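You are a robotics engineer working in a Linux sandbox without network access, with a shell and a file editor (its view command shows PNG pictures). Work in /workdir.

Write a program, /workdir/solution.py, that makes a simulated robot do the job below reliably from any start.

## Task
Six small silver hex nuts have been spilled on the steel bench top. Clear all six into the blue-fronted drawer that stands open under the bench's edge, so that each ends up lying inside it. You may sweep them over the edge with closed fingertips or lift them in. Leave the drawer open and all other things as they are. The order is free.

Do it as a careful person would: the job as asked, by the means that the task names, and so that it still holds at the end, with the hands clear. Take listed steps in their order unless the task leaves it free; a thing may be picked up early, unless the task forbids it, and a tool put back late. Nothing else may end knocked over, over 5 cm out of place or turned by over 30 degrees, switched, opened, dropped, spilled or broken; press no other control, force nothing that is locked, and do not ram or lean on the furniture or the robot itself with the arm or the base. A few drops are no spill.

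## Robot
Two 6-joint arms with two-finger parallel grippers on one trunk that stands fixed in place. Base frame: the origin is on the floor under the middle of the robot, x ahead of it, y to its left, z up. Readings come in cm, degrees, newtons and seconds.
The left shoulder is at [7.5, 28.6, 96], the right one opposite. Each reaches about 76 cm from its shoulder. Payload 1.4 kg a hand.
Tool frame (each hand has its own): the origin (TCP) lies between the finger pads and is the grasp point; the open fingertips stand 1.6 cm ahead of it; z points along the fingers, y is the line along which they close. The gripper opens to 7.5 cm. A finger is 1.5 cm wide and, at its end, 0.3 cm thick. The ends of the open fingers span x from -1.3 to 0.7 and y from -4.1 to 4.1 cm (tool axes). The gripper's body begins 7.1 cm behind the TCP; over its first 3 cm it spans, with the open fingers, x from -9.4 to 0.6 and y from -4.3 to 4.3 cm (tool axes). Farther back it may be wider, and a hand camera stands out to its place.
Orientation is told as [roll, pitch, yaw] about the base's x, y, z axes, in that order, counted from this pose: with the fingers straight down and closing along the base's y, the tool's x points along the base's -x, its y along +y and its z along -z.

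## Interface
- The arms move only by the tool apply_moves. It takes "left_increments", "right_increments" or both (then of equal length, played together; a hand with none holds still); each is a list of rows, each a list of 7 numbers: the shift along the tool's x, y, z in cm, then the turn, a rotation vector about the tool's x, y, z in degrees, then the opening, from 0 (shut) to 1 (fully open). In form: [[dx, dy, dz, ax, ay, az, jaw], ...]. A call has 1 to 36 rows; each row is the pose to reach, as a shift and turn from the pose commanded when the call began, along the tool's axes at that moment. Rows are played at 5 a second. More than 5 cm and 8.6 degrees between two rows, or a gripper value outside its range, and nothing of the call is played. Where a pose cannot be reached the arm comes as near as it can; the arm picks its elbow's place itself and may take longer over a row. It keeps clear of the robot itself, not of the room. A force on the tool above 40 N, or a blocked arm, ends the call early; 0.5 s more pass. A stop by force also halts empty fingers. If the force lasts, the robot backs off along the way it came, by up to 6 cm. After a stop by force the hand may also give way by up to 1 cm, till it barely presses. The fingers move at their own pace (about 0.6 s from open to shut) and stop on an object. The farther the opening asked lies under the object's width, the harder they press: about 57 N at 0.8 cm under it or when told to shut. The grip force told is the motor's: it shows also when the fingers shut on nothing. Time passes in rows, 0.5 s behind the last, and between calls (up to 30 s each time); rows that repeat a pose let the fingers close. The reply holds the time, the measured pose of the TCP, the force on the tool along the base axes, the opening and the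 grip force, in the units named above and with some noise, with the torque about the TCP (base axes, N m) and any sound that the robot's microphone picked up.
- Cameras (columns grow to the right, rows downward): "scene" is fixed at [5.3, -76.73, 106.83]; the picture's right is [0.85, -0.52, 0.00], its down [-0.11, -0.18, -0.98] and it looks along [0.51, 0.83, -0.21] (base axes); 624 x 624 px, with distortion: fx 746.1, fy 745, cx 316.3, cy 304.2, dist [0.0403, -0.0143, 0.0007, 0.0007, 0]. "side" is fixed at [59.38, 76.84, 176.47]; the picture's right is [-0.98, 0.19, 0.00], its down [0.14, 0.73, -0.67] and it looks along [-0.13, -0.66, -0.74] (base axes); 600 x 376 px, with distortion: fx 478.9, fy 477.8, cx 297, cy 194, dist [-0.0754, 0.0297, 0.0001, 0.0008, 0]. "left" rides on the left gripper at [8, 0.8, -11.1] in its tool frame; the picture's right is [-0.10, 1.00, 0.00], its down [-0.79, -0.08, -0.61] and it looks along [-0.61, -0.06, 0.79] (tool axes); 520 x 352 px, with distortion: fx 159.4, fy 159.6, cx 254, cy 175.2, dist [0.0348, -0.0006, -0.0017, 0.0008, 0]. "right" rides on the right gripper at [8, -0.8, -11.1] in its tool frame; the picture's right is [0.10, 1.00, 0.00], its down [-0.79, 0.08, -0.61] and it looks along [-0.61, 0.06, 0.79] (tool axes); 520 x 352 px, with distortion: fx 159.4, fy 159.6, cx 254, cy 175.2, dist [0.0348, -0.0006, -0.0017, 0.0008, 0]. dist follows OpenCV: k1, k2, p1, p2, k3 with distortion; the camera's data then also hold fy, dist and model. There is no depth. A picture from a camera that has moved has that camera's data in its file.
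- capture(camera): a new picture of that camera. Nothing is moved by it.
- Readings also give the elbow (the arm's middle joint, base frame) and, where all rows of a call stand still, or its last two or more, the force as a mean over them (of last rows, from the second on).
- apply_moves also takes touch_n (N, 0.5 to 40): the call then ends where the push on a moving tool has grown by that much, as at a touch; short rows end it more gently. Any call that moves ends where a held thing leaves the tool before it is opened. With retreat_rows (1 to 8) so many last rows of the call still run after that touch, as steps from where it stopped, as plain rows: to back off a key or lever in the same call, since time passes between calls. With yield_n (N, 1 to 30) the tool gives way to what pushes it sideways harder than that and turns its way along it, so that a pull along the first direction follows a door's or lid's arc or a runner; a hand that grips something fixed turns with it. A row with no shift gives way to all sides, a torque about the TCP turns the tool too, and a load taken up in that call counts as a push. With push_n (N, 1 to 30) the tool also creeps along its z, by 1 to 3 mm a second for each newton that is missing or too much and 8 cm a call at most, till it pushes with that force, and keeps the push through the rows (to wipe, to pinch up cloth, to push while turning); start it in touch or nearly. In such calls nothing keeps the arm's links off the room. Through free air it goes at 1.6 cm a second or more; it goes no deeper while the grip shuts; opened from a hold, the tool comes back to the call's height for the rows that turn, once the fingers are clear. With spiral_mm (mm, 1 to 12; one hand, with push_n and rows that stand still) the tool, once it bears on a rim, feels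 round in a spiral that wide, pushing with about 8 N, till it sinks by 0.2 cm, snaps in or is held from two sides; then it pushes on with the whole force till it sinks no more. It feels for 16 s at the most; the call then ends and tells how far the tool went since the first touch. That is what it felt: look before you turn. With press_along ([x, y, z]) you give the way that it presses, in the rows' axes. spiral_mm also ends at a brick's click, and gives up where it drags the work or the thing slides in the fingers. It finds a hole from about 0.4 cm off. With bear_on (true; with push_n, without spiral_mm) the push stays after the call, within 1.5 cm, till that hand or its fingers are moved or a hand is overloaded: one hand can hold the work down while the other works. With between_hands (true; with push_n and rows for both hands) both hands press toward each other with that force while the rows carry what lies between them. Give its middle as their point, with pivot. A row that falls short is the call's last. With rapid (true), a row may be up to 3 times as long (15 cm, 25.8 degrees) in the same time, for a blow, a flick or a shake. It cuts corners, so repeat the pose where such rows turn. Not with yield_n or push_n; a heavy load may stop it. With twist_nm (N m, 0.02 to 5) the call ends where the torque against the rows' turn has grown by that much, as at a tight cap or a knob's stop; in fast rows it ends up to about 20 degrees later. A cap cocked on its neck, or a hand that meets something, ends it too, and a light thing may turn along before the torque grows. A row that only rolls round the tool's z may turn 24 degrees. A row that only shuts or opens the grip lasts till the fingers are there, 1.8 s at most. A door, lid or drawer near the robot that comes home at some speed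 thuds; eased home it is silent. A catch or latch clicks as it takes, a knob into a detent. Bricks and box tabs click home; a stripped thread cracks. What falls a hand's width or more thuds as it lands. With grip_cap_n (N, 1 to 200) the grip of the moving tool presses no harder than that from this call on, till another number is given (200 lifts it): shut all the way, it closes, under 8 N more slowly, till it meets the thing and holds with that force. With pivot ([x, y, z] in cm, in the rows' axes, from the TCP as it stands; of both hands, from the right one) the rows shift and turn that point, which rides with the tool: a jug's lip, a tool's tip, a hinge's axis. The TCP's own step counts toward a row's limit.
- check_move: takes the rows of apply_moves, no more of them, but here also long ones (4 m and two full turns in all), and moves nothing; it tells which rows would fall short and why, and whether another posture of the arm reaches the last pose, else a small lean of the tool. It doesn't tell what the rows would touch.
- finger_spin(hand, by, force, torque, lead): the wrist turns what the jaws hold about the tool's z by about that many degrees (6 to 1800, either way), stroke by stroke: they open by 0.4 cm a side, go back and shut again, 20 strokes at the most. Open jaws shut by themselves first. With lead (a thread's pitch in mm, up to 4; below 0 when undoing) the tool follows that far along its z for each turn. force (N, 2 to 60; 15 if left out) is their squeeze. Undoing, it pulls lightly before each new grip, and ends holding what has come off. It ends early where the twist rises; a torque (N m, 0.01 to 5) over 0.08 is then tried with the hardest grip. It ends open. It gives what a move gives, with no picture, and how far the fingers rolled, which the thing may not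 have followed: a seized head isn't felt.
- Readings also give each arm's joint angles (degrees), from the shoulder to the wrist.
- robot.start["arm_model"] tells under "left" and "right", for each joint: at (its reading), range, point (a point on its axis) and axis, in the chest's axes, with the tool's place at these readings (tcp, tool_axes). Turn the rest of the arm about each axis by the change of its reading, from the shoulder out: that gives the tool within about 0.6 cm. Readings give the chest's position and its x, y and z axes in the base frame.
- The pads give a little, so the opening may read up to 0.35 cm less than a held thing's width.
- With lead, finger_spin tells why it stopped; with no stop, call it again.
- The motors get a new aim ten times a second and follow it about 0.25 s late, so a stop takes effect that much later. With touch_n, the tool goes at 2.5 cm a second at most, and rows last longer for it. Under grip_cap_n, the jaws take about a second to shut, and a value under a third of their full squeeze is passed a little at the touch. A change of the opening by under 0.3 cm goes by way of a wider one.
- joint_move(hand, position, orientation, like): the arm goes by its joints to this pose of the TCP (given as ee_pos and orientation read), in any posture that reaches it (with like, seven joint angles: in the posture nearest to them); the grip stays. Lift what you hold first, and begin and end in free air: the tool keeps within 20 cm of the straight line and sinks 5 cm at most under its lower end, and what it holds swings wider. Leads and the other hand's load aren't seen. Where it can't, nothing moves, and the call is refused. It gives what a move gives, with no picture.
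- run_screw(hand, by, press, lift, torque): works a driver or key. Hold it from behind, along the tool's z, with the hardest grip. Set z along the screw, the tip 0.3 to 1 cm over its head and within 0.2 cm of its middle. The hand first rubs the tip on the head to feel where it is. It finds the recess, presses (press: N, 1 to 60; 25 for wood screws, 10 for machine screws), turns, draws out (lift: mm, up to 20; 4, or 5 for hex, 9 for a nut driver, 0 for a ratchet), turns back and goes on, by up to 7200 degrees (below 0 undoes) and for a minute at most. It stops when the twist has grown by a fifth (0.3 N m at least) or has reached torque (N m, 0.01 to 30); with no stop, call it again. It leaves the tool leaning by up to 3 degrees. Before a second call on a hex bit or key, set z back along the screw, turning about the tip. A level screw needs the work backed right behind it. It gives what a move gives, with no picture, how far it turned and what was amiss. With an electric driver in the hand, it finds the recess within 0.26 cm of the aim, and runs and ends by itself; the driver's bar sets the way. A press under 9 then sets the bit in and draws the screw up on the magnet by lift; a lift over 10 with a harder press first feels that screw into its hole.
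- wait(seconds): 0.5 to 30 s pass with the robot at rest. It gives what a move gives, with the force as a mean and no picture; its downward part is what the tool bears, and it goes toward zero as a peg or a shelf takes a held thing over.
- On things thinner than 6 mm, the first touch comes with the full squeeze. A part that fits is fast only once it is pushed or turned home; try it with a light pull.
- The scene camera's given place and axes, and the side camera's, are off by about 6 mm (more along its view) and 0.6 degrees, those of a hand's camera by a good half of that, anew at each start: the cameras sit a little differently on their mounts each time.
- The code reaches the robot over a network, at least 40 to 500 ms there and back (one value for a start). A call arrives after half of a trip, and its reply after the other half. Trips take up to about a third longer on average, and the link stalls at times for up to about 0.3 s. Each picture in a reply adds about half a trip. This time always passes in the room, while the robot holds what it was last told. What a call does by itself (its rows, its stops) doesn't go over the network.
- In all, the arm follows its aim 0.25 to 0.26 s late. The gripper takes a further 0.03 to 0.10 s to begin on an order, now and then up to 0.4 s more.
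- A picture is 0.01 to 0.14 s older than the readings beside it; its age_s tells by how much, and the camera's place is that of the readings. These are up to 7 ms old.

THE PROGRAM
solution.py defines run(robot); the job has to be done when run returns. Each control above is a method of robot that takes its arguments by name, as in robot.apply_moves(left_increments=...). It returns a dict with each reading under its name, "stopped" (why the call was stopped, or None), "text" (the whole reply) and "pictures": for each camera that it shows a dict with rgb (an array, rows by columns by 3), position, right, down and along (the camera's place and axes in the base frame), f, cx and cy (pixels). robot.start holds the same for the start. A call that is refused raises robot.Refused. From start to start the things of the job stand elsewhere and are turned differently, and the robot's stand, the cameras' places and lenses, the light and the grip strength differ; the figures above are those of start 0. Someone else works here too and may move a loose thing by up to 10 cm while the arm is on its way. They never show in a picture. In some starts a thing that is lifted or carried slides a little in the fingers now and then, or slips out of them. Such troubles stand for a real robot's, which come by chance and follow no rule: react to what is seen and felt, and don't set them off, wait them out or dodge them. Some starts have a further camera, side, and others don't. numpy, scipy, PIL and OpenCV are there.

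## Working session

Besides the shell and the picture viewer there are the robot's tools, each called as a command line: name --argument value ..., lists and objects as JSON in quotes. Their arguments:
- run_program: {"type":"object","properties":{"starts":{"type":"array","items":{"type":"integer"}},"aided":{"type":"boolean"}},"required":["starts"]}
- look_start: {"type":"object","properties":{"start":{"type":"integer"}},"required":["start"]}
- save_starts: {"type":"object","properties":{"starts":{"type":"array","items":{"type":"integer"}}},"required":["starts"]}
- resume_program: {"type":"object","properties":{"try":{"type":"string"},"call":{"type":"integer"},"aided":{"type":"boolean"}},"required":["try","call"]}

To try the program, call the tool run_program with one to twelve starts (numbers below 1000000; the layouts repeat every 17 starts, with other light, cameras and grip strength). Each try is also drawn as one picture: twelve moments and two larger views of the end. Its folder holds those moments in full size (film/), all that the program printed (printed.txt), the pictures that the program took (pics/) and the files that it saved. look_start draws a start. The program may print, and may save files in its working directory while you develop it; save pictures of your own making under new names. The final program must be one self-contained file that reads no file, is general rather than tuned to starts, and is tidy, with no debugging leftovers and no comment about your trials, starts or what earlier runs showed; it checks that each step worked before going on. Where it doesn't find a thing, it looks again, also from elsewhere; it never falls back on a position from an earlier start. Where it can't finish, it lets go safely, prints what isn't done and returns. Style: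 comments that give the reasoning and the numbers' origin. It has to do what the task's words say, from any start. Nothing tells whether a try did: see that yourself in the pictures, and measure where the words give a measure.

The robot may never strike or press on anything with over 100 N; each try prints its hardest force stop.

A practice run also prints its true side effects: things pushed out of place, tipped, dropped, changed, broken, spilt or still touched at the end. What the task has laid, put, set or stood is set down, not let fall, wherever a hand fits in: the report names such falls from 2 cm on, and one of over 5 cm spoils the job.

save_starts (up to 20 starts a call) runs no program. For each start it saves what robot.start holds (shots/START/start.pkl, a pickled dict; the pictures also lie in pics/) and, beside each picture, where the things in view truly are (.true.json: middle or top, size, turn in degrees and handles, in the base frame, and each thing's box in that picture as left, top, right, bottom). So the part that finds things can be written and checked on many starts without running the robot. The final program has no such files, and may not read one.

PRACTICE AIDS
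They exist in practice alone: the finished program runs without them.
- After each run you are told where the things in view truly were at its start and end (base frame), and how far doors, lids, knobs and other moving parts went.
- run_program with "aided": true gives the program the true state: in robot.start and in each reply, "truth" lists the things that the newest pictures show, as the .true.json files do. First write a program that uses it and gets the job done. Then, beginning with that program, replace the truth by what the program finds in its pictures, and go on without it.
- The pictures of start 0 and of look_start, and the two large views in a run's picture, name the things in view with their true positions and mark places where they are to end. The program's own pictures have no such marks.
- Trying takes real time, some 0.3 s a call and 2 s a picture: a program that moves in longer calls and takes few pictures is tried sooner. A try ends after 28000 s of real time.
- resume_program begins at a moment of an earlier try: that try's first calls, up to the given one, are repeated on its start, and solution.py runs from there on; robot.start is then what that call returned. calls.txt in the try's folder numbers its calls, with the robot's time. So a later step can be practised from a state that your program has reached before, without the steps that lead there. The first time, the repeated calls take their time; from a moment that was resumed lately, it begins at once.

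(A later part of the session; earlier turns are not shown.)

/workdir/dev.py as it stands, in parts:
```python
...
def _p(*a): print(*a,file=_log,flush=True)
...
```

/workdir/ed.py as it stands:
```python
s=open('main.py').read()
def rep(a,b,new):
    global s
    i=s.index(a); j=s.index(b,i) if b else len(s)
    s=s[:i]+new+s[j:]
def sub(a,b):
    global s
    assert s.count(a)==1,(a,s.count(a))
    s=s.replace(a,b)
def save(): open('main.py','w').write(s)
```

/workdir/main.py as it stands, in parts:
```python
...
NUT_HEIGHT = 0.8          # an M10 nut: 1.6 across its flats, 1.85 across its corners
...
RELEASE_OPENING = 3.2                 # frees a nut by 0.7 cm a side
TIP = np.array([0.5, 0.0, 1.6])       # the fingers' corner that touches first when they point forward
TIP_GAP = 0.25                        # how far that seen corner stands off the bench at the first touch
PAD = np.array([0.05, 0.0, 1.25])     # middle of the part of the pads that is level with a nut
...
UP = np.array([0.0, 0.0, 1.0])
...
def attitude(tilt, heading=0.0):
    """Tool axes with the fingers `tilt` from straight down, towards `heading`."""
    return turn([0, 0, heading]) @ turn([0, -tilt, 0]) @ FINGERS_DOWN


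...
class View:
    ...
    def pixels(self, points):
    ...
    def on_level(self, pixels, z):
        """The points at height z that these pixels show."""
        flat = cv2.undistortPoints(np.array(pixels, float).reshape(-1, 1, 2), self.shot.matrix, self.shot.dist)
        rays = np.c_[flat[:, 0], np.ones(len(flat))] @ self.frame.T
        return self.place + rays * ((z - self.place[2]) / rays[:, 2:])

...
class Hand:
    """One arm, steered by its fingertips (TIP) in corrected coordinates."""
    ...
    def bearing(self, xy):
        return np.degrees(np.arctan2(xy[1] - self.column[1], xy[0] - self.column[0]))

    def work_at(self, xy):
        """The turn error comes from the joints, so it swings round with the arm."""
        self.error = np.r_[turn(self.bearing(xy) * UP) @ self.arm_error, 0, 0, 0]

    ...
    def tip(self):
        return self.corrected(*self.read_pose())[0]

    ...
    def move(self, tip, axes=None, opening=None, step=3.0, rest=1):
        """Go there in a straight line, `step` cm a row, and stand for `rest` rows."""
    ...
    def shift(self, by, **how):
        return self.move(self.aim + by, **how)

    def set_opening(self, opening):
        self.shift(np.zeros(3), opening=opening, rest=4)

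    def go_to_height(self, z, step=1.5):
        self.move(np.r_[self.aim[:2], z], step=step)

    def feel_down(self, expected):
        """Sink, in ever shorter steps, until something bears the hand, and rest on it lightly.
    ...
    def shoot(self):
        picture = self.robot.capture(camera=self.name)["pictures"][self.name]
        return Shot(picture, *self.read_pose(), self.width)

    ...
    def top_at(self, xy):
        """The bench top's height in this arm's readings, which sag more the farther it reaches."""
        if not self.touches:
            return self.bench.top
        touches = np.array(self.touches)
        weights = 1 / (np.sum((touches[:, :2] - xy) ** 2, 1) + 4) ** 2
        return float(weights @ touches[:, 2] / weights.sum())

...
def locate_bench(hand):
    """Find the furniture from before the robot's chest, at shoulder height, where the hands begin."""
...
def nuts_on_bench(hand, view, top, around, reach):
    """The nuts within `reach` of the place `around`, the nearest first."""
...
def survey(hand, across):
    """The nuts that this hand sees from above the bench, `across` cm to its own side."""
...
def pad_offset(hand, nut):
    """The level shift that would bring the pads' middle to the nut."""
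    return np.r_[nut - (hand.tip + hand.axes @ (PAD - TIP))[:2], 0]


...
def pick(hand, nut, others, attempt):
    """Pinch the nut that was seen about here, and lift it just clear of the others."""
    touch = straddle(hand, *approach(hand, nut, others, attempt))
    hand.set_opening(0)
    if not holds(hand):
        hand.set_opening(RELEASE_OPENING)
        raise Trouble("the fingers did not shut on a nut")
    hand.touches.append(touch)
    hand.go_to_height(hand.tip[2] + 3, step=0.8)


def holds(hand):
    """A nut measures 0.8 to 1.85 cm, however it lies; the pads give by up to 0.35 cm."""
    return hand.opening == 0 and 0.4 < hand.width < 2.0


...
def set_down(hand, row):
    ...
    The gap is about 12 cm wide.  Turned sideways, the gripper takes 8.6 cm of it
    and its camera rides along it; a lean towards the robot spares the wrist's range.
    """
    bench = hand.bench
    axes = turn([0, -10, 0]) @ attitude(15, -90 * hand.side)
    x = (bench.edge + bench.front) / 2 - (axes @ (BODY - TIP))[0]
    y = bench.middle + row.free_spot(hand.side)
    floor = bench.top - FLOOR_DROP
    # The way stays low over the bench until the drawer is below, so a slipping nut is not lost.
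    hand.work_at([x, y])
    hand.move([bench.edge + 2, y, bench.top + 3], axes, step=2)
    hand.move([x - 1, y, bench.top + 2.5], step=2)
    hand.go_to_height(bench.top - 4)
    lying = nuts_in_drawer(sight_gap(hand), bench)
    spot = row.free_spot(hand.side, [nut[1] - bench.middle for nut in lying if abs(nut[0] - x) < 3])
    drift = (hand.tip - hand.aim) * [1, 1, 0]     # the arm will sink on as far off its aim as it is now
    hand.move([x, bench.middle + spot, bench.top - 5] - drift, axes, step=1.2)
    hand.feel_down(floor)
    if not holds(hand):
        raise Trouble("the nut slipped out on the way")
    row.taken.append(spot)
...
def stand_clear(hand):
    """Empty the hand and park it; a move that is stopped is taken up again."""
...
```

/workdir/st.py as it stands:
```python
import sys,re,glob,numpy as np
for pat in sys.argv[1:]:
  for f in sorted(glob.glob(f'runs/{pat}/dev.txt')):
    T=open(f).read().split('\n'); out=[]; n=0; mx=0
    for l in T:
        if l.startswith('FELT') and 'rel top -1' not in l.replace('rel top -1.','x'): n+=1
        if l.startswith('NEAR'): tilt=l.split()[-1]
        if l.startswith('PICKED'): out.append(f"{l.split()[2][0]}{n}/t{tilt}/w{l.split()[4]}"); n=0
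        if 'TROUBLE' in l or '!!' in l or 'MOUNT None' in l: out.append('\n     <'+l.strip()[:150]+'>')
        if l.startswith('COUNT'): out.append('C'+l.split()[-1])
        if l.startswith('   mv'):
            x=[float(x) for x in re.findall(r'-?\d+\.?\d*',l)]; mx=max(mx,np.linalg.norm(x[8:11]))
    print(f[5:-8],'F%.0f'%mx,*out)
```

View /workdir/v/a.png

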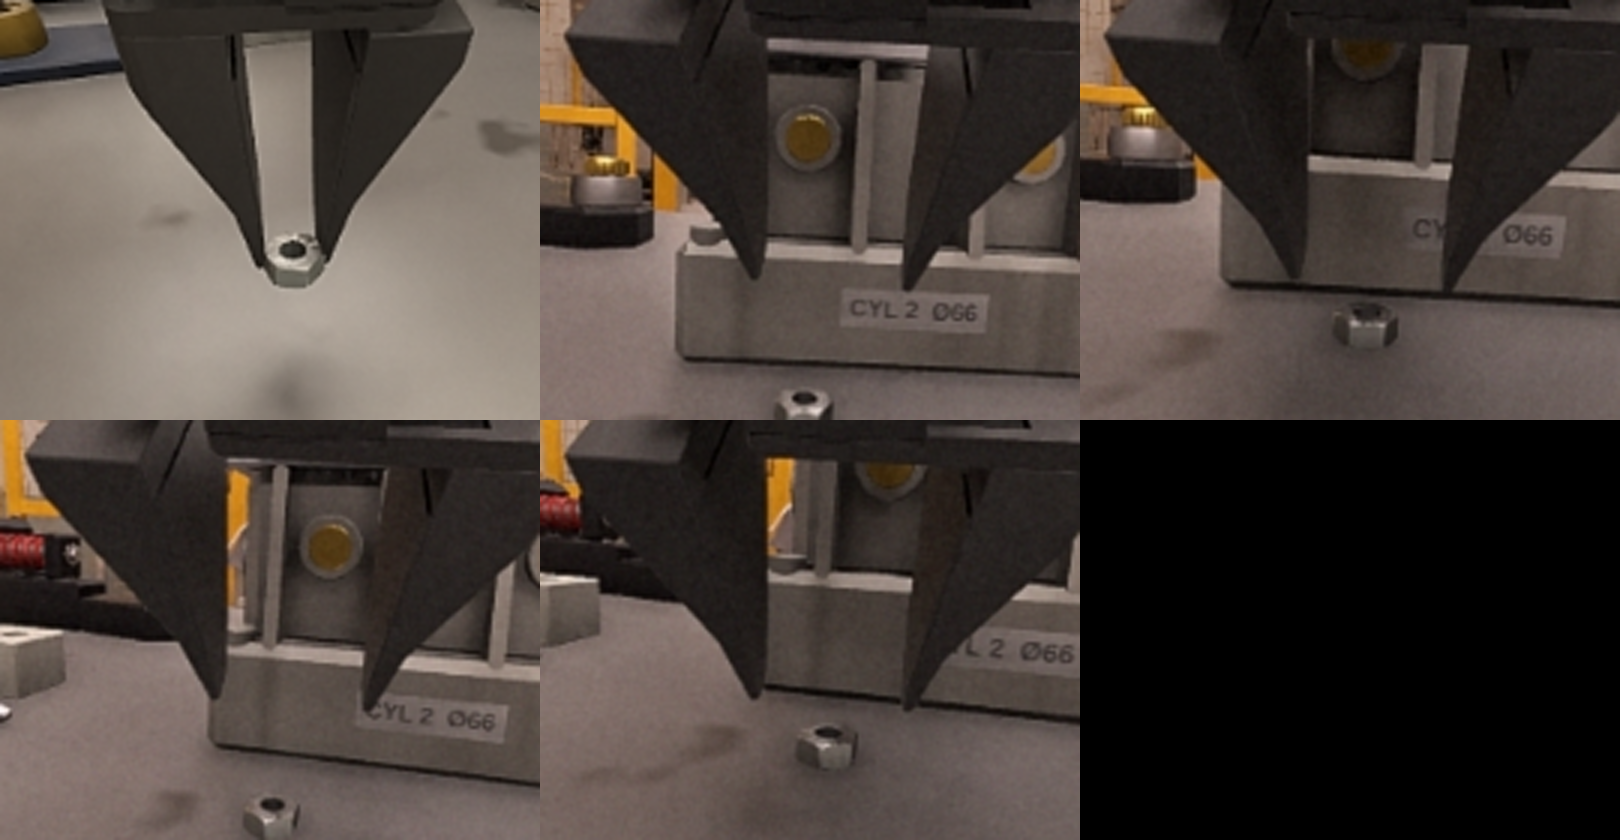

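```bash
cd /workdir && cat > c2.py <<'E'
import re,glob,numpy as np
rows=[]
for f in sorted(glob.glob('runs/01[34]*/dev.txt')+glob.glob('runs/009*/dev.txt')):
    W=None
    for l in open(f):
        if l.startswith('PICKED'): W=[float(l.split()[4])]
        elif l.startswith('   mv') and W is not None: W.append(float(l.split()[-1]))
        elif l.startswith('FELT') and W is not None:
            rows.append((f[5:-8],l.split()[1],l.split()[2][0],W[0],W[-1],np.ptp(W),int(np.abs(np.diff(W)).argmax()),float(re.search(r'rel top (\S+)',l)[1]))); W=None
        elif 'TROUBLE' in l: W=None
print(len(rows),'corner grasps',sum(r[3]>1.6 for r in rows))
for r in sorted(rows,key=lambda r:-r[5])[:12]: print(r)
import collections
d=collections.defaultdict(list)
for r in rows: d[r[0],r[2]].append(r[7])
print([ (k[0][9:],k[1],np.round(np.array(v)-min(v),1).tolist()) for k,v in d.items() if np.ptp(v)>0.45])
E
python3 c2.py
```

```text
137 corner grasps 60
('014_start112', '58', 'l', 1.67, 1.51, np.float64(0.15999999999999992), 14, -15.47)
('013_start109', '249', 'r', 1.62, 1.54, np.float64(0.08000000000000007), 0, -15.04)
('014_start105', '205', 'l', 1.6, 1.52, np.float64(0.08000000000000007), 5, -15.15)
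('009_start8', '45', 'l', 1.58, 1.52, np.float64(0.06000000000000005), 1, -15.17)
('009_start16', '195', 'l', 1.72, 1.68, np.float64(0.040000000000000036), 0, -15.44)
('009_start8', '126', 'l', 1.72, 1.68, np.float64(0.040000000000000036), 12, -15.14)
('013_start104', '140', 'l', 1.55, 1.51, np.float64(0.040000000000000036), 1, -15.34)
('013_start111', '46', 'l', 1.54, 1.5, np.float64(0.040000000000000036), 0, -15.22)
('014_start105', '82', 'l', 1.56, 1.52, np.float64(0.040000000000000036), 3, -15.09)
('009_start14', '57', 'l', 1.54, 1.51, np.float64(0.030000000000000027), 0, -15.06)
('009_start14', '149', 'l', 1.54, 1.51, np.float64(0.030000000000000027), 0, -14.78)
('013_start102', '184', 'r', 1.56, 1.53, np.float64(0.030000000000000027), 3, -15.17)
[('102', 'r', [0.0, 0.2, 0.3, 0.5])]
```

```bash
cd /workdir && cat > e.py <<'E'
from ed import *
sub('''    hand.go_to_height(hand.tip[2] + 3, step=0.8)
''','''    hand.go_to_height(hand.tip[2] + CARRY_HEIGHT, step=0.8)
''')
sub('''    # The way stays low over the bench until the drawer is below, so a slipping nut is not lost.
''','''    # The way is low and meets the edge only over the drawer, so a nut that slips is not lost.
''')
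sub('''    hand.move([bench.edge + 2, y, bench.top + 3], axes, step=2)
    hand.move([x - 1, y, bench.top + 2.5], step=2)
''','''    hand.move([bench.edge + 6, y, bench.top + CARRY_HEIGHT], axes, step=2)
    hand.move([x - 1, y, bench.top + CARRY_HEIGHT], step=2)
''')
sub('''TIP = np.array([0.5''','''CARRY_HEIGHT = 2.0                    # the arm hangs up to 1 cm under its aim; the rest clears other nuts
TIP = np.array([0.5''')
save()
E
python3 e.py && cat main.py dev.py > solution.py && python3 - <<'E'
import re,glob,numpy as np
# touch height relative to the bench top from pictures, by depth
R=[]
for f in sorted(glob.glob('/workdir/runs/01[34]*/dev.txt')+glob.glob('/workdir/runs/009*/dev.txt')):
    for l in open(f):
        if l.startswith('FELT'):
            n=[float(x) for x in re.findall(r'-?\d+\.?\d*',l)]
            if n[3]>78: R.append([n[1],n[4]])
R=np.array(R)
for a,b in((35,45),(45,52),(52,58),(58,70)):
    k=(R[:,0]>a)&(R[:,0]<=b); print(a,b,k.sum(),np.percentile(R[k,1],[0,5,50,95,100]).round(2))
E
```

```text
35 45 42 [-0.4  -0.39  0.12  0.5   0.59]
45 52 69 [-0.41 -0.31  0.17  0.63  0.7 ]
52 58 63 [-0.58 -0.43  0.34  0.87  1.23]
58 70 39 [-0.19 -0.02  0.93  1.15  1.28]
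```

```bash
cd /workdir && cat > e.py <<'E'
from ed import *
sub('''    hand.move([bench.edge + 6, y, bench.top + CARRY_HEIGHT], axes, step=2)
    hand.move([x - 1, y, bench.top + CARRY_HEIGHT], step=2)
''','''    level = hand.top_at([bench.edge, y]) + CARRY_HEIGHT
    hand.move([bench.edge + 6, y, level], axes, step=2)
    hand.move([x - 1, y, level], step=2)
''')
save()
E
python3 e.py && cat main.py dev.py > solution.py
```

```text
(no output)
```

run_program --starts '[115,119,120,121,122,123,124,125]'

```text
start 115: the program ran to its end; ended at 416 s after 296 calls; force stops 0; side effects: none; picture: runs/016_start115/film.png
truly, at the start (base frame, cm): nut middle [41.3, -15.4, 82.4], turned -69.0 degrees; nut middle [54.4, -5.2, 82.4], turned -38.0 degrees; nut middle [47.9, 2.2, 82.4], turned 71.0 degrees; nut middle [57.5, 13.7, 82.4], turned 115.0 degrees; nut middle [42.7, 21.2, 82.4], turned 67.0 degrees; nut middle [42.6, 16.7, 82.4], turned 117.0 degrees; tape measure middle [33.0, -14.0, 69.7], turned -70.0 degrees; left bench drawer middle [35.6, 0.0, 70.0], slid to 16.0 (shut 0.0, open 38.0); flat screwdriver middle [39.0, 12.0, 67.9], turned -93.0 degrees; locating pin middle [65.4, 2.5, 82.6], turned -176.0 degrees; locating pin middle [71.0, 14.1, 86.8], turned -90.0 degrees; locating pin middle [71.0, 10.4, 86.8], turned -90.0 degrees; 50 mm flat hem roller middle [71.0, 32.3, 84.5], turned -90.0 degrees; locating pin middle [71.0, 6.6, 86.8], turned -90.0 degrees; pin block middle [71.0, 8.5, 83.7], turned -90.0 degrees; roller rack middle [71.0, 36.0, 84.3], turned -90.0 degrees
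truly, at the end (base frame, cm): nut middle [30.7, -7.2, 66.8], turned -3.0 degrees; nut middle [30.4, -4.5, 66.8], turned 25.0 degrees; nut middle [30.5, 9.7, 66.8], turned 32.0 degrees; nut middle [30.7, 2.8, 66.8], turned 30.0 degrees; nut middle [30.3, 12.5, 66.8], turned -11.0 degrees; nut middle [30.6, 5.9, 66.8], turned 28.0 degrees; tape measure middle [32.9, -14.0, 69.7], turned -70.0 degrees; flat screwdriver middle [39.0, 12.0, 67.9], turned -93.0 degrees
truly, parts that move: left bench drawer slides from 0 (shut) to 380 (open) mm: 160 at the start, 159.9 to 160.3 on the way, 160.3 at the end
Done: 6 nuts were set down in the drawer, and 6 are seen in it.

start 119: the program ran to its end; ended at 471 s after 353 calls; force stops 0; side effects: none; picture: runs/016_start119/film.png
truly, at the start (base frame, cm): nut middle [64.1, -14.6, 82.4], turned 67.0 degrees; left bench drawer top [50.0, -5.0, 66.4], turned -90.0 degrees; nut middle [63.3, -26.8, 82.4], turned 128.0 degrees; nut middle [53.4, -16.4, 82.4], turned 39.0 degrees; nut middle [56.7, -9.6, 82.4], turned -60.0 degrees; nut middle [47.2, 5.3, 82.4], turned 145.0 degrees; nut middle [51.7, 9.6, 82.4], turned 152.0 degrees; tape measure middle [38.0, -19.0, 69.7], turned -70.0 degrees; left bench drawer middle [40.6, -5.0, 70.0], slid to 16.0 (shut 0.0, open 38.0); flat screwdriver middle [44.0, 7.0, 67.9], turned -93.0 degrees; socket middle [49.0, -17.0, 67.8], turned -90.0 degrees; pliers middle [52.2, 6.8, 67.2], turned -85.0 degrees; locating pin middle [70.4, -2.5, 82.6], turned -176.0 degrees
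truly, at the end (base frame, cm): nut middle [35.9, -2.8, 66.8], turned 148.0 degrees; left bench drawer top [50.0, -5.0, 66.4], turned -90.0 degrees; nut middle [35.7, -5.9, 66.8], turned -149.0 degrees; nut middle [35.6, -11.9, 66.8], turned 89.0 degrees; nut middle [35.6, -8.6, 66.8], turned 11.0 degrees; nut middle [35.4, 7.6, 66.8], turned 88.0 degrees; nut middle [35.3, 4.3, 66.8], turned 90.0 degrees; tape measure middle [37.9, -19.0, 69.7], turned -70.0 degrees; socket middle [49.0, -17.0, 67.8], turned -90.0 degrees; left bench drawer middle [40.5, -5.0, 70.0], slid to 16.02 (shut 0.0, open 38.0); flat screwdriver middle [44.0, 7.0, 67.9], turned -93.0 degrees
truly, parts that move: left bench drawer slides from 0 (shut) to 380 (open) mm: 160 at the start, 159.9 to 160.3 on the way, 160.2 at the end
Done: 6 nuts were set down in the drawer, and 6 are seen in it.

start 120: the program ran to its end; ended at 418 s after 289 calls; force stops 0; side effects: none; picture: runs/016_start120/film.png
truly, at the start (base frame, cm): nut middle [39.4, 0.1, 82.4], turned 87.0 degrees; left bench drawer top [45.0, 0.0, 66.4], turned -90.0 degrees; nut middle [60.3, -9.6, 82.4], turned 121.0 degrees; nut middle [53.8, 11.8, 82.4], turned 31.0 degrees; nut middle [50.0, -3.1, 82.4], turned -113.0 degrees; nut middle [48.2, 7.6, 82.4], turned -137.0 degrees; nut middle [45.8, 3.2, 82.4], turned -70.0 degrees; tape measure middle [33.0, -14.0, 69.7], turned -70.0 degrees; flat screwdriver middle [39.0, 12.0, 67.9], turned -93.0 degrees; left bench drawer middle [35.6, 0.0, 70.0], slid to 16.0 (shut 0.0, open 38.0); socket middle [44.0, -12.0, 67.8], turned -90.0 degrees; locating pin middle [65.4, 2.5, 82.6], turned -176.0 degrees; locating pin middle [71.0,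 14.1, 86.8], turned -90.0 degrees; locating pin middle [71.0, 10.4, 86.8], turned -90.0 degrees; locating pin middle [71.0, 6.6, 86.8], turned -90.0 degrees; pin block middle [71.0, 8.5, 83.7], turned -90.0 degrees
truly, at the end (base frame, cm): nut middle [30.5, 9.2, 66.8], turned 31.0 degrees; left bench drawer top [45.0, 0.0, 66.4], turned -90.0 degrees; nut middle [30.6, -4.4, 66.8], turned -152.0 degrees; nut middle [30.4, 2.4, 66.8], turned -30.0 degrees; nut middle [30.5, -7.4, 66.8], turned -52.0 degrees; nut middle [30.3, 5.9, 66.8], turned 150.0 degrees; nut middle [30.5, 11.8, 66.8], turned -126.0 degrees; tape measure middle [32.9, -14.0, 69.7], turned -70.0 degrees; flat screwdriver middle [39.0, 12.0, 67.9], turned -93.0 degrees; socket middle [44.0, -12.0, 67.8], turned -90.0 degrees
truly, parts that move: left bench drawer slides from 0 (shut) to 380 (open) mm: 160 at the start, 159.9 to 160.4 on the way, 160.4 at the end
Done: 6 nuts were set down in the drawer, and 6 are seen in it.

start 121: the program ran to its end; ended at 411 s after 315 calls; force stops 0; side effects: none; picture: runs/016_start121/film.png
truly, at the start (base frame, cm): nut middle [46.2, 6.4, 82.4], turned -4.0 degrees; nut middle [53.7, -10.7, 82.4], turned -7.0 degrees; nut middle [45.7, 17.5, 82.4], turned 36.0 degrees; nut middle [45.9, -5.3, 82.4], turned -135.0 degrees; nut middle [50.9, 7.1, 82.4], turned 136.0 degrees; nut middle [57.9, 8.1, 82.4], turned 150.0 degrees; tape measure middle [33.0, -9.0, 69.7], turned -70.0 degrees; flat screwdriver middle [39.0, 17.0, 67.9], turned -93.0 degrees; left bench drawer middle [35.6, 5.0, 70.0], slid to 16.0 (shut 0.0, open 38.0); locating pin middle [65.4, 7.5, 82.6], turned -176.0 degrees; locating pin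 middle [71.0, 19.1, 86.8], turned -90.0 degrees; locating pin middle [71.0, 15.4, 86.8], turned -90.0 degrees; locating pin middle [71.0, 11.6, 86.8], turned -90.0 degrees; pin block middle [71.0, 13.5, 83.7], turned -90.0 degrees; 50 mm flat hem roller middle [71.0, 37.3, 84.5], turned -90.0 degrees; engine block middle [73.0, -16.0, 89.0], turned -86.0 degrees
truly, at the end (base frame, cm): nut middle [30.2, 13.6, 66.8], turned -65.0 degrees; nut middle [30.4, 1.0, 66.8], turned 62.0 degrees; nut middle [30.1, 16.5, 66.8], turned -21.0 degrees; nut middle [30.5, -2.4, 66.8], turned -93.0 degrees; nut middle [30.3, 10.5, 66.8], turned 75.0 degrees; nut middle [30.2, 7.1, 66.8], turned 91.0 degrees; flat screwdriver middle [39.0, 17.0, 67.9], turned -93.0 degrees; tape measure middle [32.9, -9.0, 69.7], turned -70.0 degrees; left bench drawer middle [35.5, 5.0, 70.0], slid to 16.03 (shut 0.0, open 38.0)
truly, parts that move: left bench drawer slides from 0 (shut) to 380 (open) mm: 160 at the start, 159.9 to 160.3 on the way, 160.3 at the end
Done: 6 nuts were set down in the drawer, and 6 are seen in it.

start 122: the program ran to its end; ended at 405 s after 308 calls; force stops 0; side effects: none; picture: runs/016_start122/film.png
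truly, at the start (base frame, cm): nut middle [47.3, -3.9, 82.4], turned 153.0 degrees; nut middle [54.5, -0.2, 82.4], turned -36.0 degrees; nut middle [38.1, 9.6, 82.4], turned -137.0 degrees; nut middle [49.1, 9.6, 82.4], turned -148.0 degrees; nut middle [48.3, -0.2, 82.4], turned 110.0 degrees; nut middle [55.6, 27.2, 82.4], turned 159.0 degrees; left bench drawer middle [35.6, 5.0, 70.0], slid to 16.0 (shut 0.0, open 38.0); flat screwdriver middle [39.0, 17.0, 67.9], turned -93.0 degrees; tape measure middle [33.0, -9.0, 69.7], turned -70.0 degrees; locating pin middle [65.4, 7.5, 82.6], turned -176.0 degrees; locating pin middle [71.0, 15.4, 86.8], turned -90.0 degrees; locating pin middle [71.0, 19.1, 86.8], turned -90.0 degrees; locating pin middle [71.0, 11.6, 86.8], turned -90.0 degrees; pin block middle [71.0, 13.5, 83.7], turned -90.0 degrees
truly, at the end (base frame, cm): nut middle [30.7, -2.3, 66.8], turned -150.0 degrees; nut middle [30.4, 7.9, 66.8], turned -89.0 degrees; nut middle [30.3, 17.6, 66.8], turned 146.0 degrees; nut middle [30.4, 10.5, 66.8], turned 150.0 degrees; nut middle [30.5, 13.9, 66.8], turned 92.0 degrees; nut middle [30.7, 4.2, 66.8], turned 91.0 degrees; flat screwdriver middle [39.0, 17.0, 67.9], turned -93.0 degrees; tape measure middle [32.9, -9.0, 69.7], turned -70.0 degrees; left bench drawer middle [35.5, 5.0, 70.0], slid to 16.04 (shut 0.0, open 38.0)
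truly, parts that move: left bench drawer slides from 0 (shut) to 380 (open) mm: 160 at the start, 160 to 160.4 on the way, 160.4 at the end
Done: 6 nuts were set down in the drawer, and 6 are seen in it.

start 123: the program ran to its end; ended at 409 s after 323 calls; force stops 0; side effects: none; picture: runs/016_start123/film.png
truly, at the start (base frame, cm): nut middle [56.8, -0.2, 82.4], turned 157.0 degrees; nut middle [61.0, -19.6, 82.4], turned -71.0 degrees; nut middle [37.9, 3.7, 82.4], turned -63.0 degrees; nut middle [54.0, -7.7, 82.4], turned 28.0 degrees; nut middle [47.7, 16.5, 82.4], turned 12.0 degrees; nut middle [50.3, 10.7, 82.4], turned 152.0 degrees; tape measure middle [33.0, -14.0, 69.7], turned -70.0 degrees; flat screwdriver middle [39.0, 12.0, 67.9], turned -93.0 degrees; left bench drawer middle [35.6, 0.0, 70.0], slid to 16.0 (shut 0.0, open 38.0); locating pin middle [65.4, 2.5, 82.6], turned -176.0 degrees; locating pin middle [71.0, 14.1, 86.8], turned -90.0 degrees; locating pin middle [71.0, 10.4, 86.8], turned -90.0 degrees; locating pin middle [71.0, 6.6, 86.8], turned -90.0 degrees; pin block middle [71.0, 8.5, 83.7], turned -90.0 degrees; engine block middle [73.0, -21.0, 89.0], turned -86.0 degrees
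truly, at the end (base frame, cm): nut middle [30.5, 3.1, 66.8], turned 92.0 degrees; nut middle [30.5, -4.9, 66.8], turned 33.0 degrees; nut middle [30.3, 12.2, 66.8], turned -92.0 degrees; nut middle [30.4, -7.7, 66.8], turned 89.0 degrees; nut middle [30.4, 9.2, 66.8], turned -60.0 degrees; nut middle [30.6, 6.2, 66.8], turned 90.0 degrees; tape measure middle [32.9, -14.0, 69.7], turned -70.0 degrees; flat screwdriver middle [39.0, 12.0, 67.9], turned -93.0 degrees
truly, parts that move: left bench drawer slides from 0 (shut) to 380 (open) mm: 160 at the start, 159.9 to 160.4 on the way, 160.4 at the end
left hand: stopped in row 5 (left hand): the held thing left the tool; the commanded pose is now the measured one
Done: 6 nuts were set down in the drawer, and 6 are seen in it.

start 124: the program ran to its end; ended at 372 s after 289 calls; force stops 0; side effects: none; picture: runs/016_start124/film.png
truly, at the start (base frame, cm): nut middle [51.6, -24.0, 82.4], turned -95.0 degrees; left bench drawer top [50.0, -5.0, 66.4], turned -90.0 degrees; nut middle [53.3, -10.3, 82.4], turned 75.0 degrees; nut middle [42.1, 2.2, 82.4], turned 27.0 degrees; nut middle [60.1, 7.3, 82.4], turned -117.0 degrees; nut middle [48.0, 6.8, 82.4], turned 1.0 degrees; nut middle [53.6, 13.3, 82.4], turned -159.0 degrees; flat screwdriver middle [44.0, 7.0, 67.9], turned -93.0 degrees; left bench drawer middle [40.6, -5.0, 70.0], slid to 16.0 (shut 0.0, open 38.0); pliers middle [52.2, 6.8, 67.2], turned -85.0 degrees; tape measure middle [38.0, -19.0, 69.7], turned -70.0 degrees
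truly, at the end (base frame, cm): nut middle [35.3, -12.2, 66.8], turned -20.0 degrees; left bench drawer top [50.0, -5.0, 66.4], turned -90.0 degrees; nut middle [35.6, -8.7, 66.8], turned 148.0 degrees; nut middle [35.5, 7.2, 66.8], turned -31.0 degrees; nut middle [35.4, 1.1, 66.8], turned 179.0 degrees; nut middle [35.5, 4.2, 66.8], turned -60.0 degrees; nut middle [35.4, -2.6, 66.8], turned 151.0 degrees; tape measure middle [37.9, -19.0, 69.7], turned -70.0 degrees; socket middle [49.0, -17.0, 67.8], turned -90.0 degrees; left bench drawer middle [40.5, -5.0, 70.0], slid to 16.03 (shut 0.0, open 38.0); flat screwdriver middle [44.0, 7.0, 67.9], turned -93.0 degrees
truly, parts that move: left bench drawer slides from 0 (shut) to 380 (open) mm: 160 at the start, 159.9 to 160.3 on the way, 160.3 at the end
Done: 6 nuts were set down in the drawer, and 6 are seen in it.

start 125: the program ran to its end; ended at 390 s after 308 calls; force stops 0; side effects: none; picture: runs/016_start125/film.png
truly, at the start (base frame, cm): nut middle [54.0, -15.4, 82.4], turned 50.0 degrees; nut middle [56.3, -6.3, 82.4], turned 141.0 degrees; nut middle [53.9, 4.1, 82.4], turned -106.0 degrees; nut middle [57.1, -2.5, 82.4], turned -32.0 degrees; nut middle [53.0, 8.7, 82.4], turned -47.0 degrees; nut middle [54.8, 14.9, 82.4], turned -112.0 degrees; left bench drawer middle [35.6, 0.0, 70.0], slid to 16.0 (shut 0.0, open 38.0); flat screwdriver middle [39.0, 12.0, 67.9], turned -93.0 degrees; locating pin middle [65.4, 2.5, 82.6], turned -176.0 degrees; tape measure middle [33.0, -14.0, 69.7], turned -70.0 degrees; locating pin middle [71.0, 14.1, 86.8], turned -90.0 degrees; locating pin middle [71.0, 10.4, 86.8], turned -90.0 degrees; locating pin middle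 [71.0, 6.6, 86.8], turned -90.0 degrees; pin block middle [71.0, 8.5, 83.7], turned -90.0 degrees
truly, at the end (base frame, cm): nut middle [30.4, -7.0, 66.8], turned 124.0 degrees; nut middle [30.3, -4.0, 66.8], turned -152.0 degrees; nut middle [30.5, 8.9, 66.8], turned -162.0 degrees; nut middle [30.7, 2.4, 66.8], turned -74.0 degrees; nut middle [30.5, 12.0, 66.8], turned -110.0 degrees; nut middle [30.4, 5.5, 66.8], turned 173.0 degrees; tape measure middle [32.9, -14.0, 69.7], turned -70.0 degrees; flat screwdriver middle [39.0, 12.0, 67.9], turned -93.0 degrees
truly, parts that move: left bench drawer slides from 0 (shut) to 380 (open) mm: 160 at the start, 160 to 160.2 on the way, 160.2 at the end
Done: 6 nuts were set down in the drawer, and 6 are seen in it.
```

```bash
cd /workdir; python3 st.py '016*'
```

```text
016_start115 F12 l1/t16/w1.73 l1/t18/w1.5 l1/t16/w1.65 l2/t30/w1.54 C4 r2/t16/w1.75 r1/t28/w1.52 C6
016_start119 F13 l2/t16/w1.52 l2/t22/w1.53 C2 r2/t16/w1.53 r2/t28/w1.71 r2/t36/w1.52 r2/t40/w1.53 C6
016_start120 F13 
     <MOUNT None> l1/t16/w1.73 l1/t16/w1.51 l1/t16/w1.51 l1/t20/w1.51 C4 r1/t20/w1.73 r2/t40/w1.51 C6
016_start121 F13 l1/t16/w1.64 l1/t16/w1.74 l2/t18/w1.69 l1/t32/w1.51 C4 
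     <MOUNT None> r2/t16/w1.51 r2/t20/w1.74 C6
016_start122 F13 l1/t16/w1.55 l2/t24/w1.52 l1/t16/w1.52 l2/t34/w1.5 l1/t16/w1.55 C5 r2/t16/w1.5 C6
016_start123 F14 
     <!! 25 stopped in row 5 (left hand): the held thing left the tool; the commanded pose is now the measured one []> 
     <pick TROUBLE 25 stopped in row 5 (left hand): the held thing left the tool; the commanded pose is now the measured one> l2/t16/w1.63 l1/t16/w1.75 l1/t16/w1.51 l2/t36/w1.52 C4 r2/t24/w1.51 r2/t37/w1.58 C6
016_start124 F13 l1/t16/w1.52 l1/t16/w1.75 l1/t38/w1.75 l1/t34/w1.52 C4 r2/t16/w1.67 r1/t22/w1.52 C6
016_start125 F12 l2/t22/w1.73 l1/t26/w1.68 l1/t20/w1.75 l2/t46/w1.68 C4 r2/t18/w1.75 r1/t30/w1.52 C6
```

```bash
cd /workdir && sed -n 9,50p runs/016_start123/dev.txt | cut -c1-150; grep -A1 -B14 'PICKED.* left w 1.68' runs/016_start125/dev.txt | grep -v mv; grep SURVEY runs/016_start125/dev.txt runs/016_start115/dev.txt
```

```text
   mv 11 l 14.1 aim [54.52 13.   90.1 ] lag [ 0.08 -0.16  0.42] F [-6.3, 1.0, -2.1] w 7.5
SURVEY 12 left [[48.3, 16.1], [50.8, 10.2], [38.3, 3.3], [53.5, -6.9], [54.5, -8.3], [57.4, -0.7]]
   mv 13 l 16.4 aim [36.78  4.57 86.6 ] lag [ 0.14  0.11 -0.44] F [4.6, -2.1, -0.9] w 4.2
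NEAR 14 left top 82.10 1 [38.02  2.2 ] off [ 2.07 -1.24] tilt 14
   mv 15 l 18.2 aim [37.37  2.5  83.9 ] lag [-0.21  0.39  0.13] F [-3.4, 3.4, 0.2] w 4.2
   mv 16 l 19.4 aim [37.37  2.5  83.38] lag [0.09 0.11 0.34] F [-0.2, 1.5, 0.6] w 4.2
   mv 17 l 20.6 aim [37.37  2.5  82.98] lag [ 0.17 -0.05  0.55] F [-0.6, 0.7, 2.0] w 4.2
   mv 18 l 21.7 aim [37.37  2.5  82.58] lag [ 0.31 -0.16  0.62] F [0.5, 0.6, 1.9] w 4.2
   mv 19 l 22.9 aim [37.37  2.5  82.18] lag [ 0.29 -0.14  0.53] F [-0.9, 0.3, 1.2] w 4.2
   mv 20 l 24.0 aim [37.37  2.5  81.78] lag [ 0.28 -0.16  0.83] F [0.8, -0.7, 4.4] w 4.2
   mv 21 l 25.2 aim [37.37  2.5  81.38] lag [ 0.33 -0.12  1.2 ] F [1.0, -2.1, 6.5] w 4.2
   mv 22 l 26.1 aim [37.37  2.5  81.94] lag [ 0.29 -0.16  0.69] F [2.0, -2.5, 3.6] w 4.2
FELT 22 left [37.66  2.34 82.63] rel top 0.54 []
NEAR 23 left top 82.38 1 [37.74  2.29] off [-0.25  0.01] tilt 16
   mv 24 l 28.0 aim [37.37  2.5  81.94] lag [0.51 0.05 0.65] F [2.8, -0.5, 2.4] w 1.7
   !! 25 stopped in row 5 (left hand): the held thing left the tool; the commanded pose is now the measured one []
pick TROUBLE 25 stopped in row 5 (left hand): the held thing left the tool; the commanded pose is now the measured one
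   mv 26 l 31.3 aim [37.31  2.99 87.1 ] lag [-0.22  0.11 -0.53] F [0.3, 0.0, -1.4] w 0.0
   mv 27 l 33.1 aim [43.52 13.   94.1 ] lag [-0.39 -0.03 -0.54] F [-5.4, 2.1, -3.9] w 7.48
   mv 29 l 34.8 aim [54.52 13.   90.1 ] lag [-0.27 -0.63  0.46] F [-6.8, 2.6, -1.2] w 7.48
SURVEY 30 left [[48.1, 16.1], [50.6, 10.3], [35.9, 8.2], [53.2, -6.5], [54.2, -7.9], [57.2, -0.5]]
   mv 31 l 37.3 aim [34.    8.75 86.88] lag [-0.01 -0.02 -0.13] F [3.6, -0.8, -0.1] w 4.18
NEAR 32 left top 82.38 1 [35.62  7.4 ] off [ 1.59 -0.83] tilt 14
   mv 33 l 38.9 aim [35.01  7.6  84.18] lag [-0.28  0.13  0.18] F [-2.3, 3.3, 1.0] w 4.18
   mv 34 l 40.1 aim [35.01  7.6  83.67] lag [ 0.01 -0.13  0.43] F [-1.9, 0.8, 1.9] w 4.18
   mv 35 l 41.2 aim [35.01  7.6  83.27] lag [ 0.1  -0.21  0.57] F [0.1, 0.5, 1.8] w 4.18
   mv 36 l 42.4 aim [35.01  7.6  82.87] lag [ 0.04 -0.23  0.54] F [0.2, 0.3, 1.0] w 4.18
   mv 37 l 43.6 aim [35.01  7.6  82.47] lag [ 0.12 -0.27  0.51] F [-0.1, 1.0, 2.2] w 4.18
   mv 38 l 44.7 aim [35.01  7.6  82.07] lag [ 0.06 -0.25  0.5 ] F [-0.5, 1.4, 2.6] w 4.18
   mv 39 l 46.0 aim [35.01  7.6  81.67] lag [ 0.07 -0.25  0.88] F [0.6, 0.4, 5.0] w 4.18
   mv 40 l 47.2 aim [35.01  7.6  81.27] lag [ 0.08 -0.24  1.25] F [0.6, -0.5, 7.5] w 4.18
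   mv 41 l 48.1 aim [35.01  7.6  81.83] lag [ 0.09 -0.22  0.73] F [0.3, -1.0, 3.5] w 4.18
FELT 41 left [35.1   7.38 82.56] rel top 0.47 []
NEAR 42 left top 82.31 1 [35.52  7.28] off [0.09 0.02] tilt 16
   mv 43 l 50.0 aim [35.01  7.6  81.83] lag [ 0.13 -0.05  0.67] F [0.5, 0.0, 4.0] w 1.63
   mv 44 l 51.6 aim [35.01  7.6  84.5 ] lag [-0.26  0.29 -0.65] F [0.7, 0.8, -2.2] w 1.63
PICKED 44 left w 1.63 tip [34.75  7.89 83.86] []
   mv 45 l 55.0 aim [40.52 11.11 84.32] lag [-0.07 -0.15 -0.15] F [0.6, -1.1, -0.3] w 1.63
   mv 46 l 56.9 aim [29.41 11.11 84.32] lag [-0.05 -0.06 -0.27] F [3.8, -2.7, -0.4] w 1.62
   mv 47 l 58.7 aim [29.41 11.11 78.1 ] lag [ 0.18 -0.23  0.4 ] F [-0.1, 0.9, 1.6] w 1.59
GAP 48 left [ 1.99  1.16  0.48 -0.1   0.   -0.15]
   mv 49 l 59.9 aim [30.24 11.34 77.1 ] lag [-0.5   0.    0.01] F [-2.8, 2.2, 1.5] w 1.59
NEAR 66 left top 82.30 3 [54.51  3.7 ] off [ 1.95 -0.61] tilt 26
FELT 75 left [53.96  3.98 82.67] rel top 0.69 []
NEAR 76 left top 82.42 1 [54.1   3.57] off [ 0.06 -0.3 ] tilt 26
PICKED 78 left w 1.68 tip [53.78  4.19 84.18] []
--
FELT 170 left [57.3  -2.69 83.2 ] rel top 1.22 []
NEAR 170 left top 82.95 1 [57.47 -2.95] off [ 0.25 -0.02] tilt 46
PICKED 172 left w 1.68 tip [56.81 -2.33 83.6 ] []
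runs/016_start125/dev.txt:SURVEY 12 left [[53.8, 8.6], [55.8, 14.8], [54.5, 4.0], [57.5, -2.1], [56.6, -5.6]]
runs/016_start125/dev.txt:SURVEY 64 left [[55.5, 14.9], [54.3, 4.3], [57.2, -1.7], [56.3, -5.1]]
runs/016_start125/dev.txt:SURVEY 103 left [[55.5, 14.9], [57.2, -1.7], [56.3, -5.2]]
runs/016_start125/dev.txt:SURVEY 143 left [[57.3, -1.8], [56.3, -5.2]]
runs/016_start125/dev.txt:SURVEY 197 left [[56.3, -5.2]]
runs/016_start125/dev.txt:SURVEY 211 right [[54.1, -15.8], [56.2, -6.8]]
runs/016_start125/dev.txt:SURVEY 266 right [[56.6, -6.8]]
runs/016_start115/dev.txt:SURVEY 12 left [[43.2, 16.5], [43.3, 21.1], [48.6, 2.0], [58.5, 13.6], [55.2, -5.3]]
runs/016_start115/dev.txt:SURVEY 54 left [[49.4, 12.7], [48.6, 2.1], [58.6, 13.7], [55.3, -5.2]]
runs/016_start115/dev.txt:SURVEY 94 left [[49.4, 12.7], [58.5, 13.7], [55.2, -5.3]]
runs/016_start115/dev.txt:SURVEY 135 left [[58.5, 13.7], [55.3, -5.1]]
runs/016_start115/dev.txt:SURVEY 188 left [[55.2, -5.2]]
runs/016_start115/dev.txt:SURVEY 202 right [[41.5, -15.4], [54.6, -5.5], [65.7, -14.9]]
runs/016_start115/dev.txt:SURVEY 255 right [[55.0, -5.4], [66.5, -17.6]]
```

```bash
cd /workdir && cat > exp.py <<'E'

def run(robot):
    global PAD
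    rng=np.random.default_rng(1)
    hands=[Hand(robot,"left"),Hand(robot,"right")]
    for h in hands: stand_clear(h)
    P0=PAD.copy()
    for hand in hands:
        locate_bench(hand); hand.seeks_fallen=False
        for k in range(18):
            try:
                nuts=survey(hand,13)
                c=[n for n in nuts if hand.side*n[1]>-4 and 6<n[0]-hand.bench.edge<22]
                if not c: break
                nut=min(c,key=lambda n:np.linalg.norm(n-[hand.bench.edge+13,hand.side*14]))
                tilt=(16,40)[k//2%2]; d=[-0.35,0.9,-0.5,0.6,-0.2,1.2,-0.65,0.75,-0.4][k%9]
                hand.work_at(nut)
                axes=attitude(tilt,hand.bearing(nut)+(-15,15)[k%2]); ahead=np.cross(axes[:,1],UP); top=hand.top_at(nut)
                hand.move(np.r_[nut,top+4.5]-2*ahead,axes,4.2)
                view=hand.view(); seen=nuts_on_bench(hand,view,top,nut,5)
                if not seen: continue
                pixel=view.pixels(np.r_[seen[0],top+NUT_HEIGHT])
                goal=hand.aim+pad_offset(hand,seen[0])-(0.3+d)*ahead
                hand.move(np.r_[goal[:2],top+1.8],step=0.8)
                shot=hand.shoot() if tilt>32 else None
                hand.feel_down(top); top=hand.tip[2]-TIP_GAP; z=hand.tip[2]
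                nut=view.on_level(pixel,top+NUT_HEIGHT)[0,:2]
                s=nuts_on_bench(hand,hand.view(shot),top,nut,2.5); nut=s[0] if s else nut
                off=pad_offset(hand,nut); t0=hand.tip
                hand.set_opening(0); w0=hand.width; mv=(hand.tip-t0)@ahead
                try:
                    hand.go_to_height(hand.tip[2]+2,step=0.8); hand.shift(np.zeros(3),rest=15)
                except Trouble: hand.shift(np.zeros(3),rest=4)
                hand.shoot()
                _p('EXP',_S['n'],hand.name,'tilt',tilt,'off %.2f %.2f'%(off@ahead,off@axes[:,1]),'mv %.2f'%mv,'w',w0,hand.width,'seen',len(s),[(t['tilt']) for t in _S['truth'] if t['name']=='nut' and t['centre'][2]>82.95])
                if holds(hand):
                    hand.touches.append(np.r_[nut,top]); hand.go_to_height(z-0.7,step=0.5)
                hand.set_opening(3.5); hand.go_to_height(top+5)
            except Trouble as e:
                _p('EXPT',e); hand.set_opening(3.5); hand.go_to_height(hand.bench.top+5)
        stand_clear(hand)
E
cat main.py exp.py dev.py > solution.py && python3 -c "import solution"
```

```text
(no output)
```

run_program --starts '[2,7,12,15]' --aided true

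```text
start 2: the program ran to its end; ended at 1123 s after 865 calls; force stops 0; side effects: none; picture: runs/017_start2/film.png
truly, at the start (base frame, cm): nut middle [46.2, 6.4, 82.4], turned -4.0 degrees; nut middle [53.7, -10.7, 82.4], turned -7.0 degrees; nut middle [45.7, 17.5, 82.4], turned 36.0 degrees; nut middle [45.9, -5.3, 82.4], turned -135.0 degrees; nut middle [50.9, 7.1, 82.4], turned 136.0 degrees; nut middle [57.9, 8.1, 82.4], turned 150.0 degrees; tape measure middle [33.0, -9.0, 69.7], turned -70.0 degrees; left bench drawer middle [35.6, 5.0, 70.0], slid to 16.0 (shut 0.0, open 38.0); flat screwdriver middle [39.0, 17.0, 67.9], turned -93.0 degrees; locating pin middle [65.4, 7.5, 82.6], turned -176.0 degrees; locating pin middle [71.0, 15.4, 86.8], turned -90.0 degrees; locating pin middle [71.0, 11.6, 86.8], turned -90.0 degrees; locating pin middle [71.0, 19.1, 86.8], turned -90.0 degrees; engine block middle [73.0, -16.0, 89.0], turned -86.0 degrees; pin block middle [71.0, 13.5, 83.7], turned -90.0 degrees
truly, at the end (base frame, cm): nut middle [45.2, 5.2, 82.4], turned -17.0 degrees; nut middle [57.0, -7.9, 82.4], turned -76.0 degrees; nut middle [42.9, 21.2, 82.4], turned 149.0 degrees; nut middle [41.6, -7.2, 82.4], turned 117.0 degrees; nut middle [49.8, 5.5, 82.4], turned 138.0 degrees; nut middle [57.9, 8.1, 82.4], turned 150.0 degrees; flat screwdriver middle [39.0, 17.0, 67.9], turned -93.0 degrees; tape measure middle [33.0, -9.0, 69.7], turned -70.0 degrees; left bench drawer middle [35.6, 5.0, 70.0], slid to 16.0 (shut 0.0, open 38.0)
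truly, parts that move: left bench drawer slides from 0 (shut) to 380 (open) mm: 160 at the start, 160 to 160 on the way, 160 at the end

start 7: the program ran to its end; ended at 1304 s after 792 calls; force stops 0; side effects: none; picture: runs/017_start7/film.png
truly, at the start (base frame, cm): nut middle [48.4, 0.1, 82.4], turned 171.0 degrees; left bench drawer top [45.0, -5.0, 66.4], turned -90.0 degrees; nut middle [48.3, -13.4, 82.4], turned 17.0 degrees; nut middle [56.5, -3.8, 82.4], turned 174.0 degrees; nut middle [41.6, -11.0, 82.4], turned -74.0 degrees; nut middle [50.7, -9.3, 82.4], turned 39.0 degrees; nut middle [49.7, 7.7, 82.4], turned -120.0 degrees; left bench drawer middle [35.6, -5.0, 70.0], slid to 16.0 (shut 0.0, open 38.0); tape measure middle [33.0, -19.0, 69.7], turned -70.0 degrees; socket middle [44.0, -17.0, 67.8], turned -90.0 degrees; flat screwdriver middle [39.0, 7.0, 67.9], turned -93.0 degrees
truly, at the end (base frame, cm): nut middle [43.6, 0.5, 82.8], turned -21.0 degrees; left bench drawer top [45.0, -5.0, 66.4], turned -90.0 degrees; nut middle [44.2, -20.0, 82.4], turned 89.0 degrees; nut middle [56.5, -3.8, 82.4], turned 174.0 degrees; nut middle [44.8, -11.6, 82.4], turned -123.0 degrees; nut middle [52.8, -9.7, 82.4], turned 28.0 degrees; nut middle [56.5, 18.0, 82.4], turned 14.0 degrees; tape measure middle [33.0, -19.0, 69.7], turned -70.0 degrees; socket middle [44.0, -17.0, 67.8], turned -90.0 degrees; left bench drawer middle [35.6, -5.0, 70.0], slid to 16.0 (shut 0.0, open 38.0); flat screwdriver middle [39.0, 7.0, 67.9], turned -93.0 degrees
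truly, parts that move: left bench drawer slides from 0 (shut) to 380 (open) mm: 160 at the start, 160 to 160 on the way, 160 at the end

start 12: the program ran to its end; ended at 1275 s after 826 calls; force stops 0; side effects: none; picture: runs/017_start12/film.png
truly, at the start (base frame, cm): nut middle [48.2, -4.1, 82.4], turned 133.0 degrees; nut middle [59.4, -7.7, 82.4], turned 88.0 degrees; nut middle [42.8, -6.2, 82.4], turned -153.0 degrees; nut middle [50.0, -14.5, 82.4], turned -23.0 degrees; nut middle [52.7, 9.6, 82.4], turned -27.0 degrees; nut middle [38.8, 7.2, 82.4], turned 103.0 degrees; left bench drawer middle [35.6, 0.0, 70.0], slid to 16.0 (shut 0.0, open 38.0); flat screwdriver middle [39.0, 12.0, 67.9], turned -93.0 degrees; tape measure middle [33.0, -14.0, 69.7], turned -70.0 degrees; locating pin middle [65.4, 2.5, 82.6], turned -176.0 degrees; locating pin middle [71.0, 14.1, 86.8], turned -90.0 degrees; locating pin middle [71.0, 10.4, 86.8], turned -90.0 degrees; locating pin middle [71.0, 6.6, 86.8], turned -90.0 degrees; pin block middle [71.0, 8.5, 83.7], turned -90.0 degrees
truly, at the end (base frame, cm): nut middle [48.2, -4.1, 82.4], turned 133.0 degrees; nut middle [59.4, -7.7, 82.4], turned 88.0 degrees; nut middle [42.8, -6.2, 82.4], turned -153.0 degrees; nut middle [46.6, -14.2, 82.4], turned 156.0 degrees; nut middle [44.0, 3.9, 82.4], turned -2.0 degrees; nut middle [38.8, 7.2, 82.4], turned 103.0 degrees; tape measure middle [33.0, -14.0, 69.7], turned -70.0 degrees; flat screwdriver middle [39.0, 12.0, 67.9], turned -93.0 degrees
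truly, parts that move: left bench drawer slides from 0 (shut) to 380 (open) mm: 160 at the start, 160 to 160 on the way, 160 at the end

start 15: the program ran to its end; ended at 660 s after 489 calls; force stops 0; side effects: none; picture: runs/017_start15/film.png
truly, at the start (base frame, cm): nut middle [49.6, -4.2, 82.4], turned -179.0 degrees; nut middle [54.8, -7.5, 82.4], turned -112.0 degrees; nut middle [38.9, -4.7, 82.4], turned 126.0 degrees; nut middle [49.2, -12.2, 82.4], turned -20.0 degrees; nut middle [39.7, 10.4, 82.4], turned 31.0 degrees; nut middle [55.7, 14.3, 82.4], turned -151.0 degrees; tape measure middle [33.0, -14.0, 69.7], turned -70.0 degrees; left bench drawer middle [35.6, 0.0, 70.0], slid to 16.0 (shut 0.0, open 38.0); flat screwdriver middle [39.0, 12.0, 67.9], turned -93.0 degrees; socket middle [44.0, -12.0, 67.8], turned -90.0 degrees; pliers middle [47.2, 11.8, 67.2], turned -85.0 degrees; torch middle [54.0, -13.0, 68.6], turned -80.0 degrees; locating pin middle [65.4, 2.5, 82.6], turned -176.0 degrees; locating pin middle [71.0, 14.1, 86.8], turned -90.0 degrees; locating pin middle [71.0, 10.4, 86.8], turned -90.0 degrees; ratchet middle [59.0, 10.0, 68.0], turned -90.0 degrees
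truly, at the end (base frame, cm): nut middle [49.6, -4.2, 82.4], turned -179.0 degrees; nut middle [54.7, -14.5, 82.4], turned -83.0 degrees; nut middle [38.9, -4.7, 82.4], turned 126.0 degrees; nut middle [59.8, -15.8, 82.4], turned 98.0 degrees; nut middle [39.7, 10.4, 82.4], turned 31.0 degrees; nut middle [57.2, 15.4, 82.4], turned -133.0 degrees; tape measure middle [33.0, -14.0, 69.7], turned -70.0 degrees; flat screwdriver middle [39.0, 12.0, 67.9], turned -93.0 degrees; socket middle [44.0, -12.0, 67.8], turned -90.0 degrees; pliers middle [47.2, 11.8, 67.2], turned -85.0 degrees
truly, parts that move: left bench drawer slides from 0 (shut) to 380 (open) mm: 160 at the start, 160 to 160 on the way, 160 at the end
```

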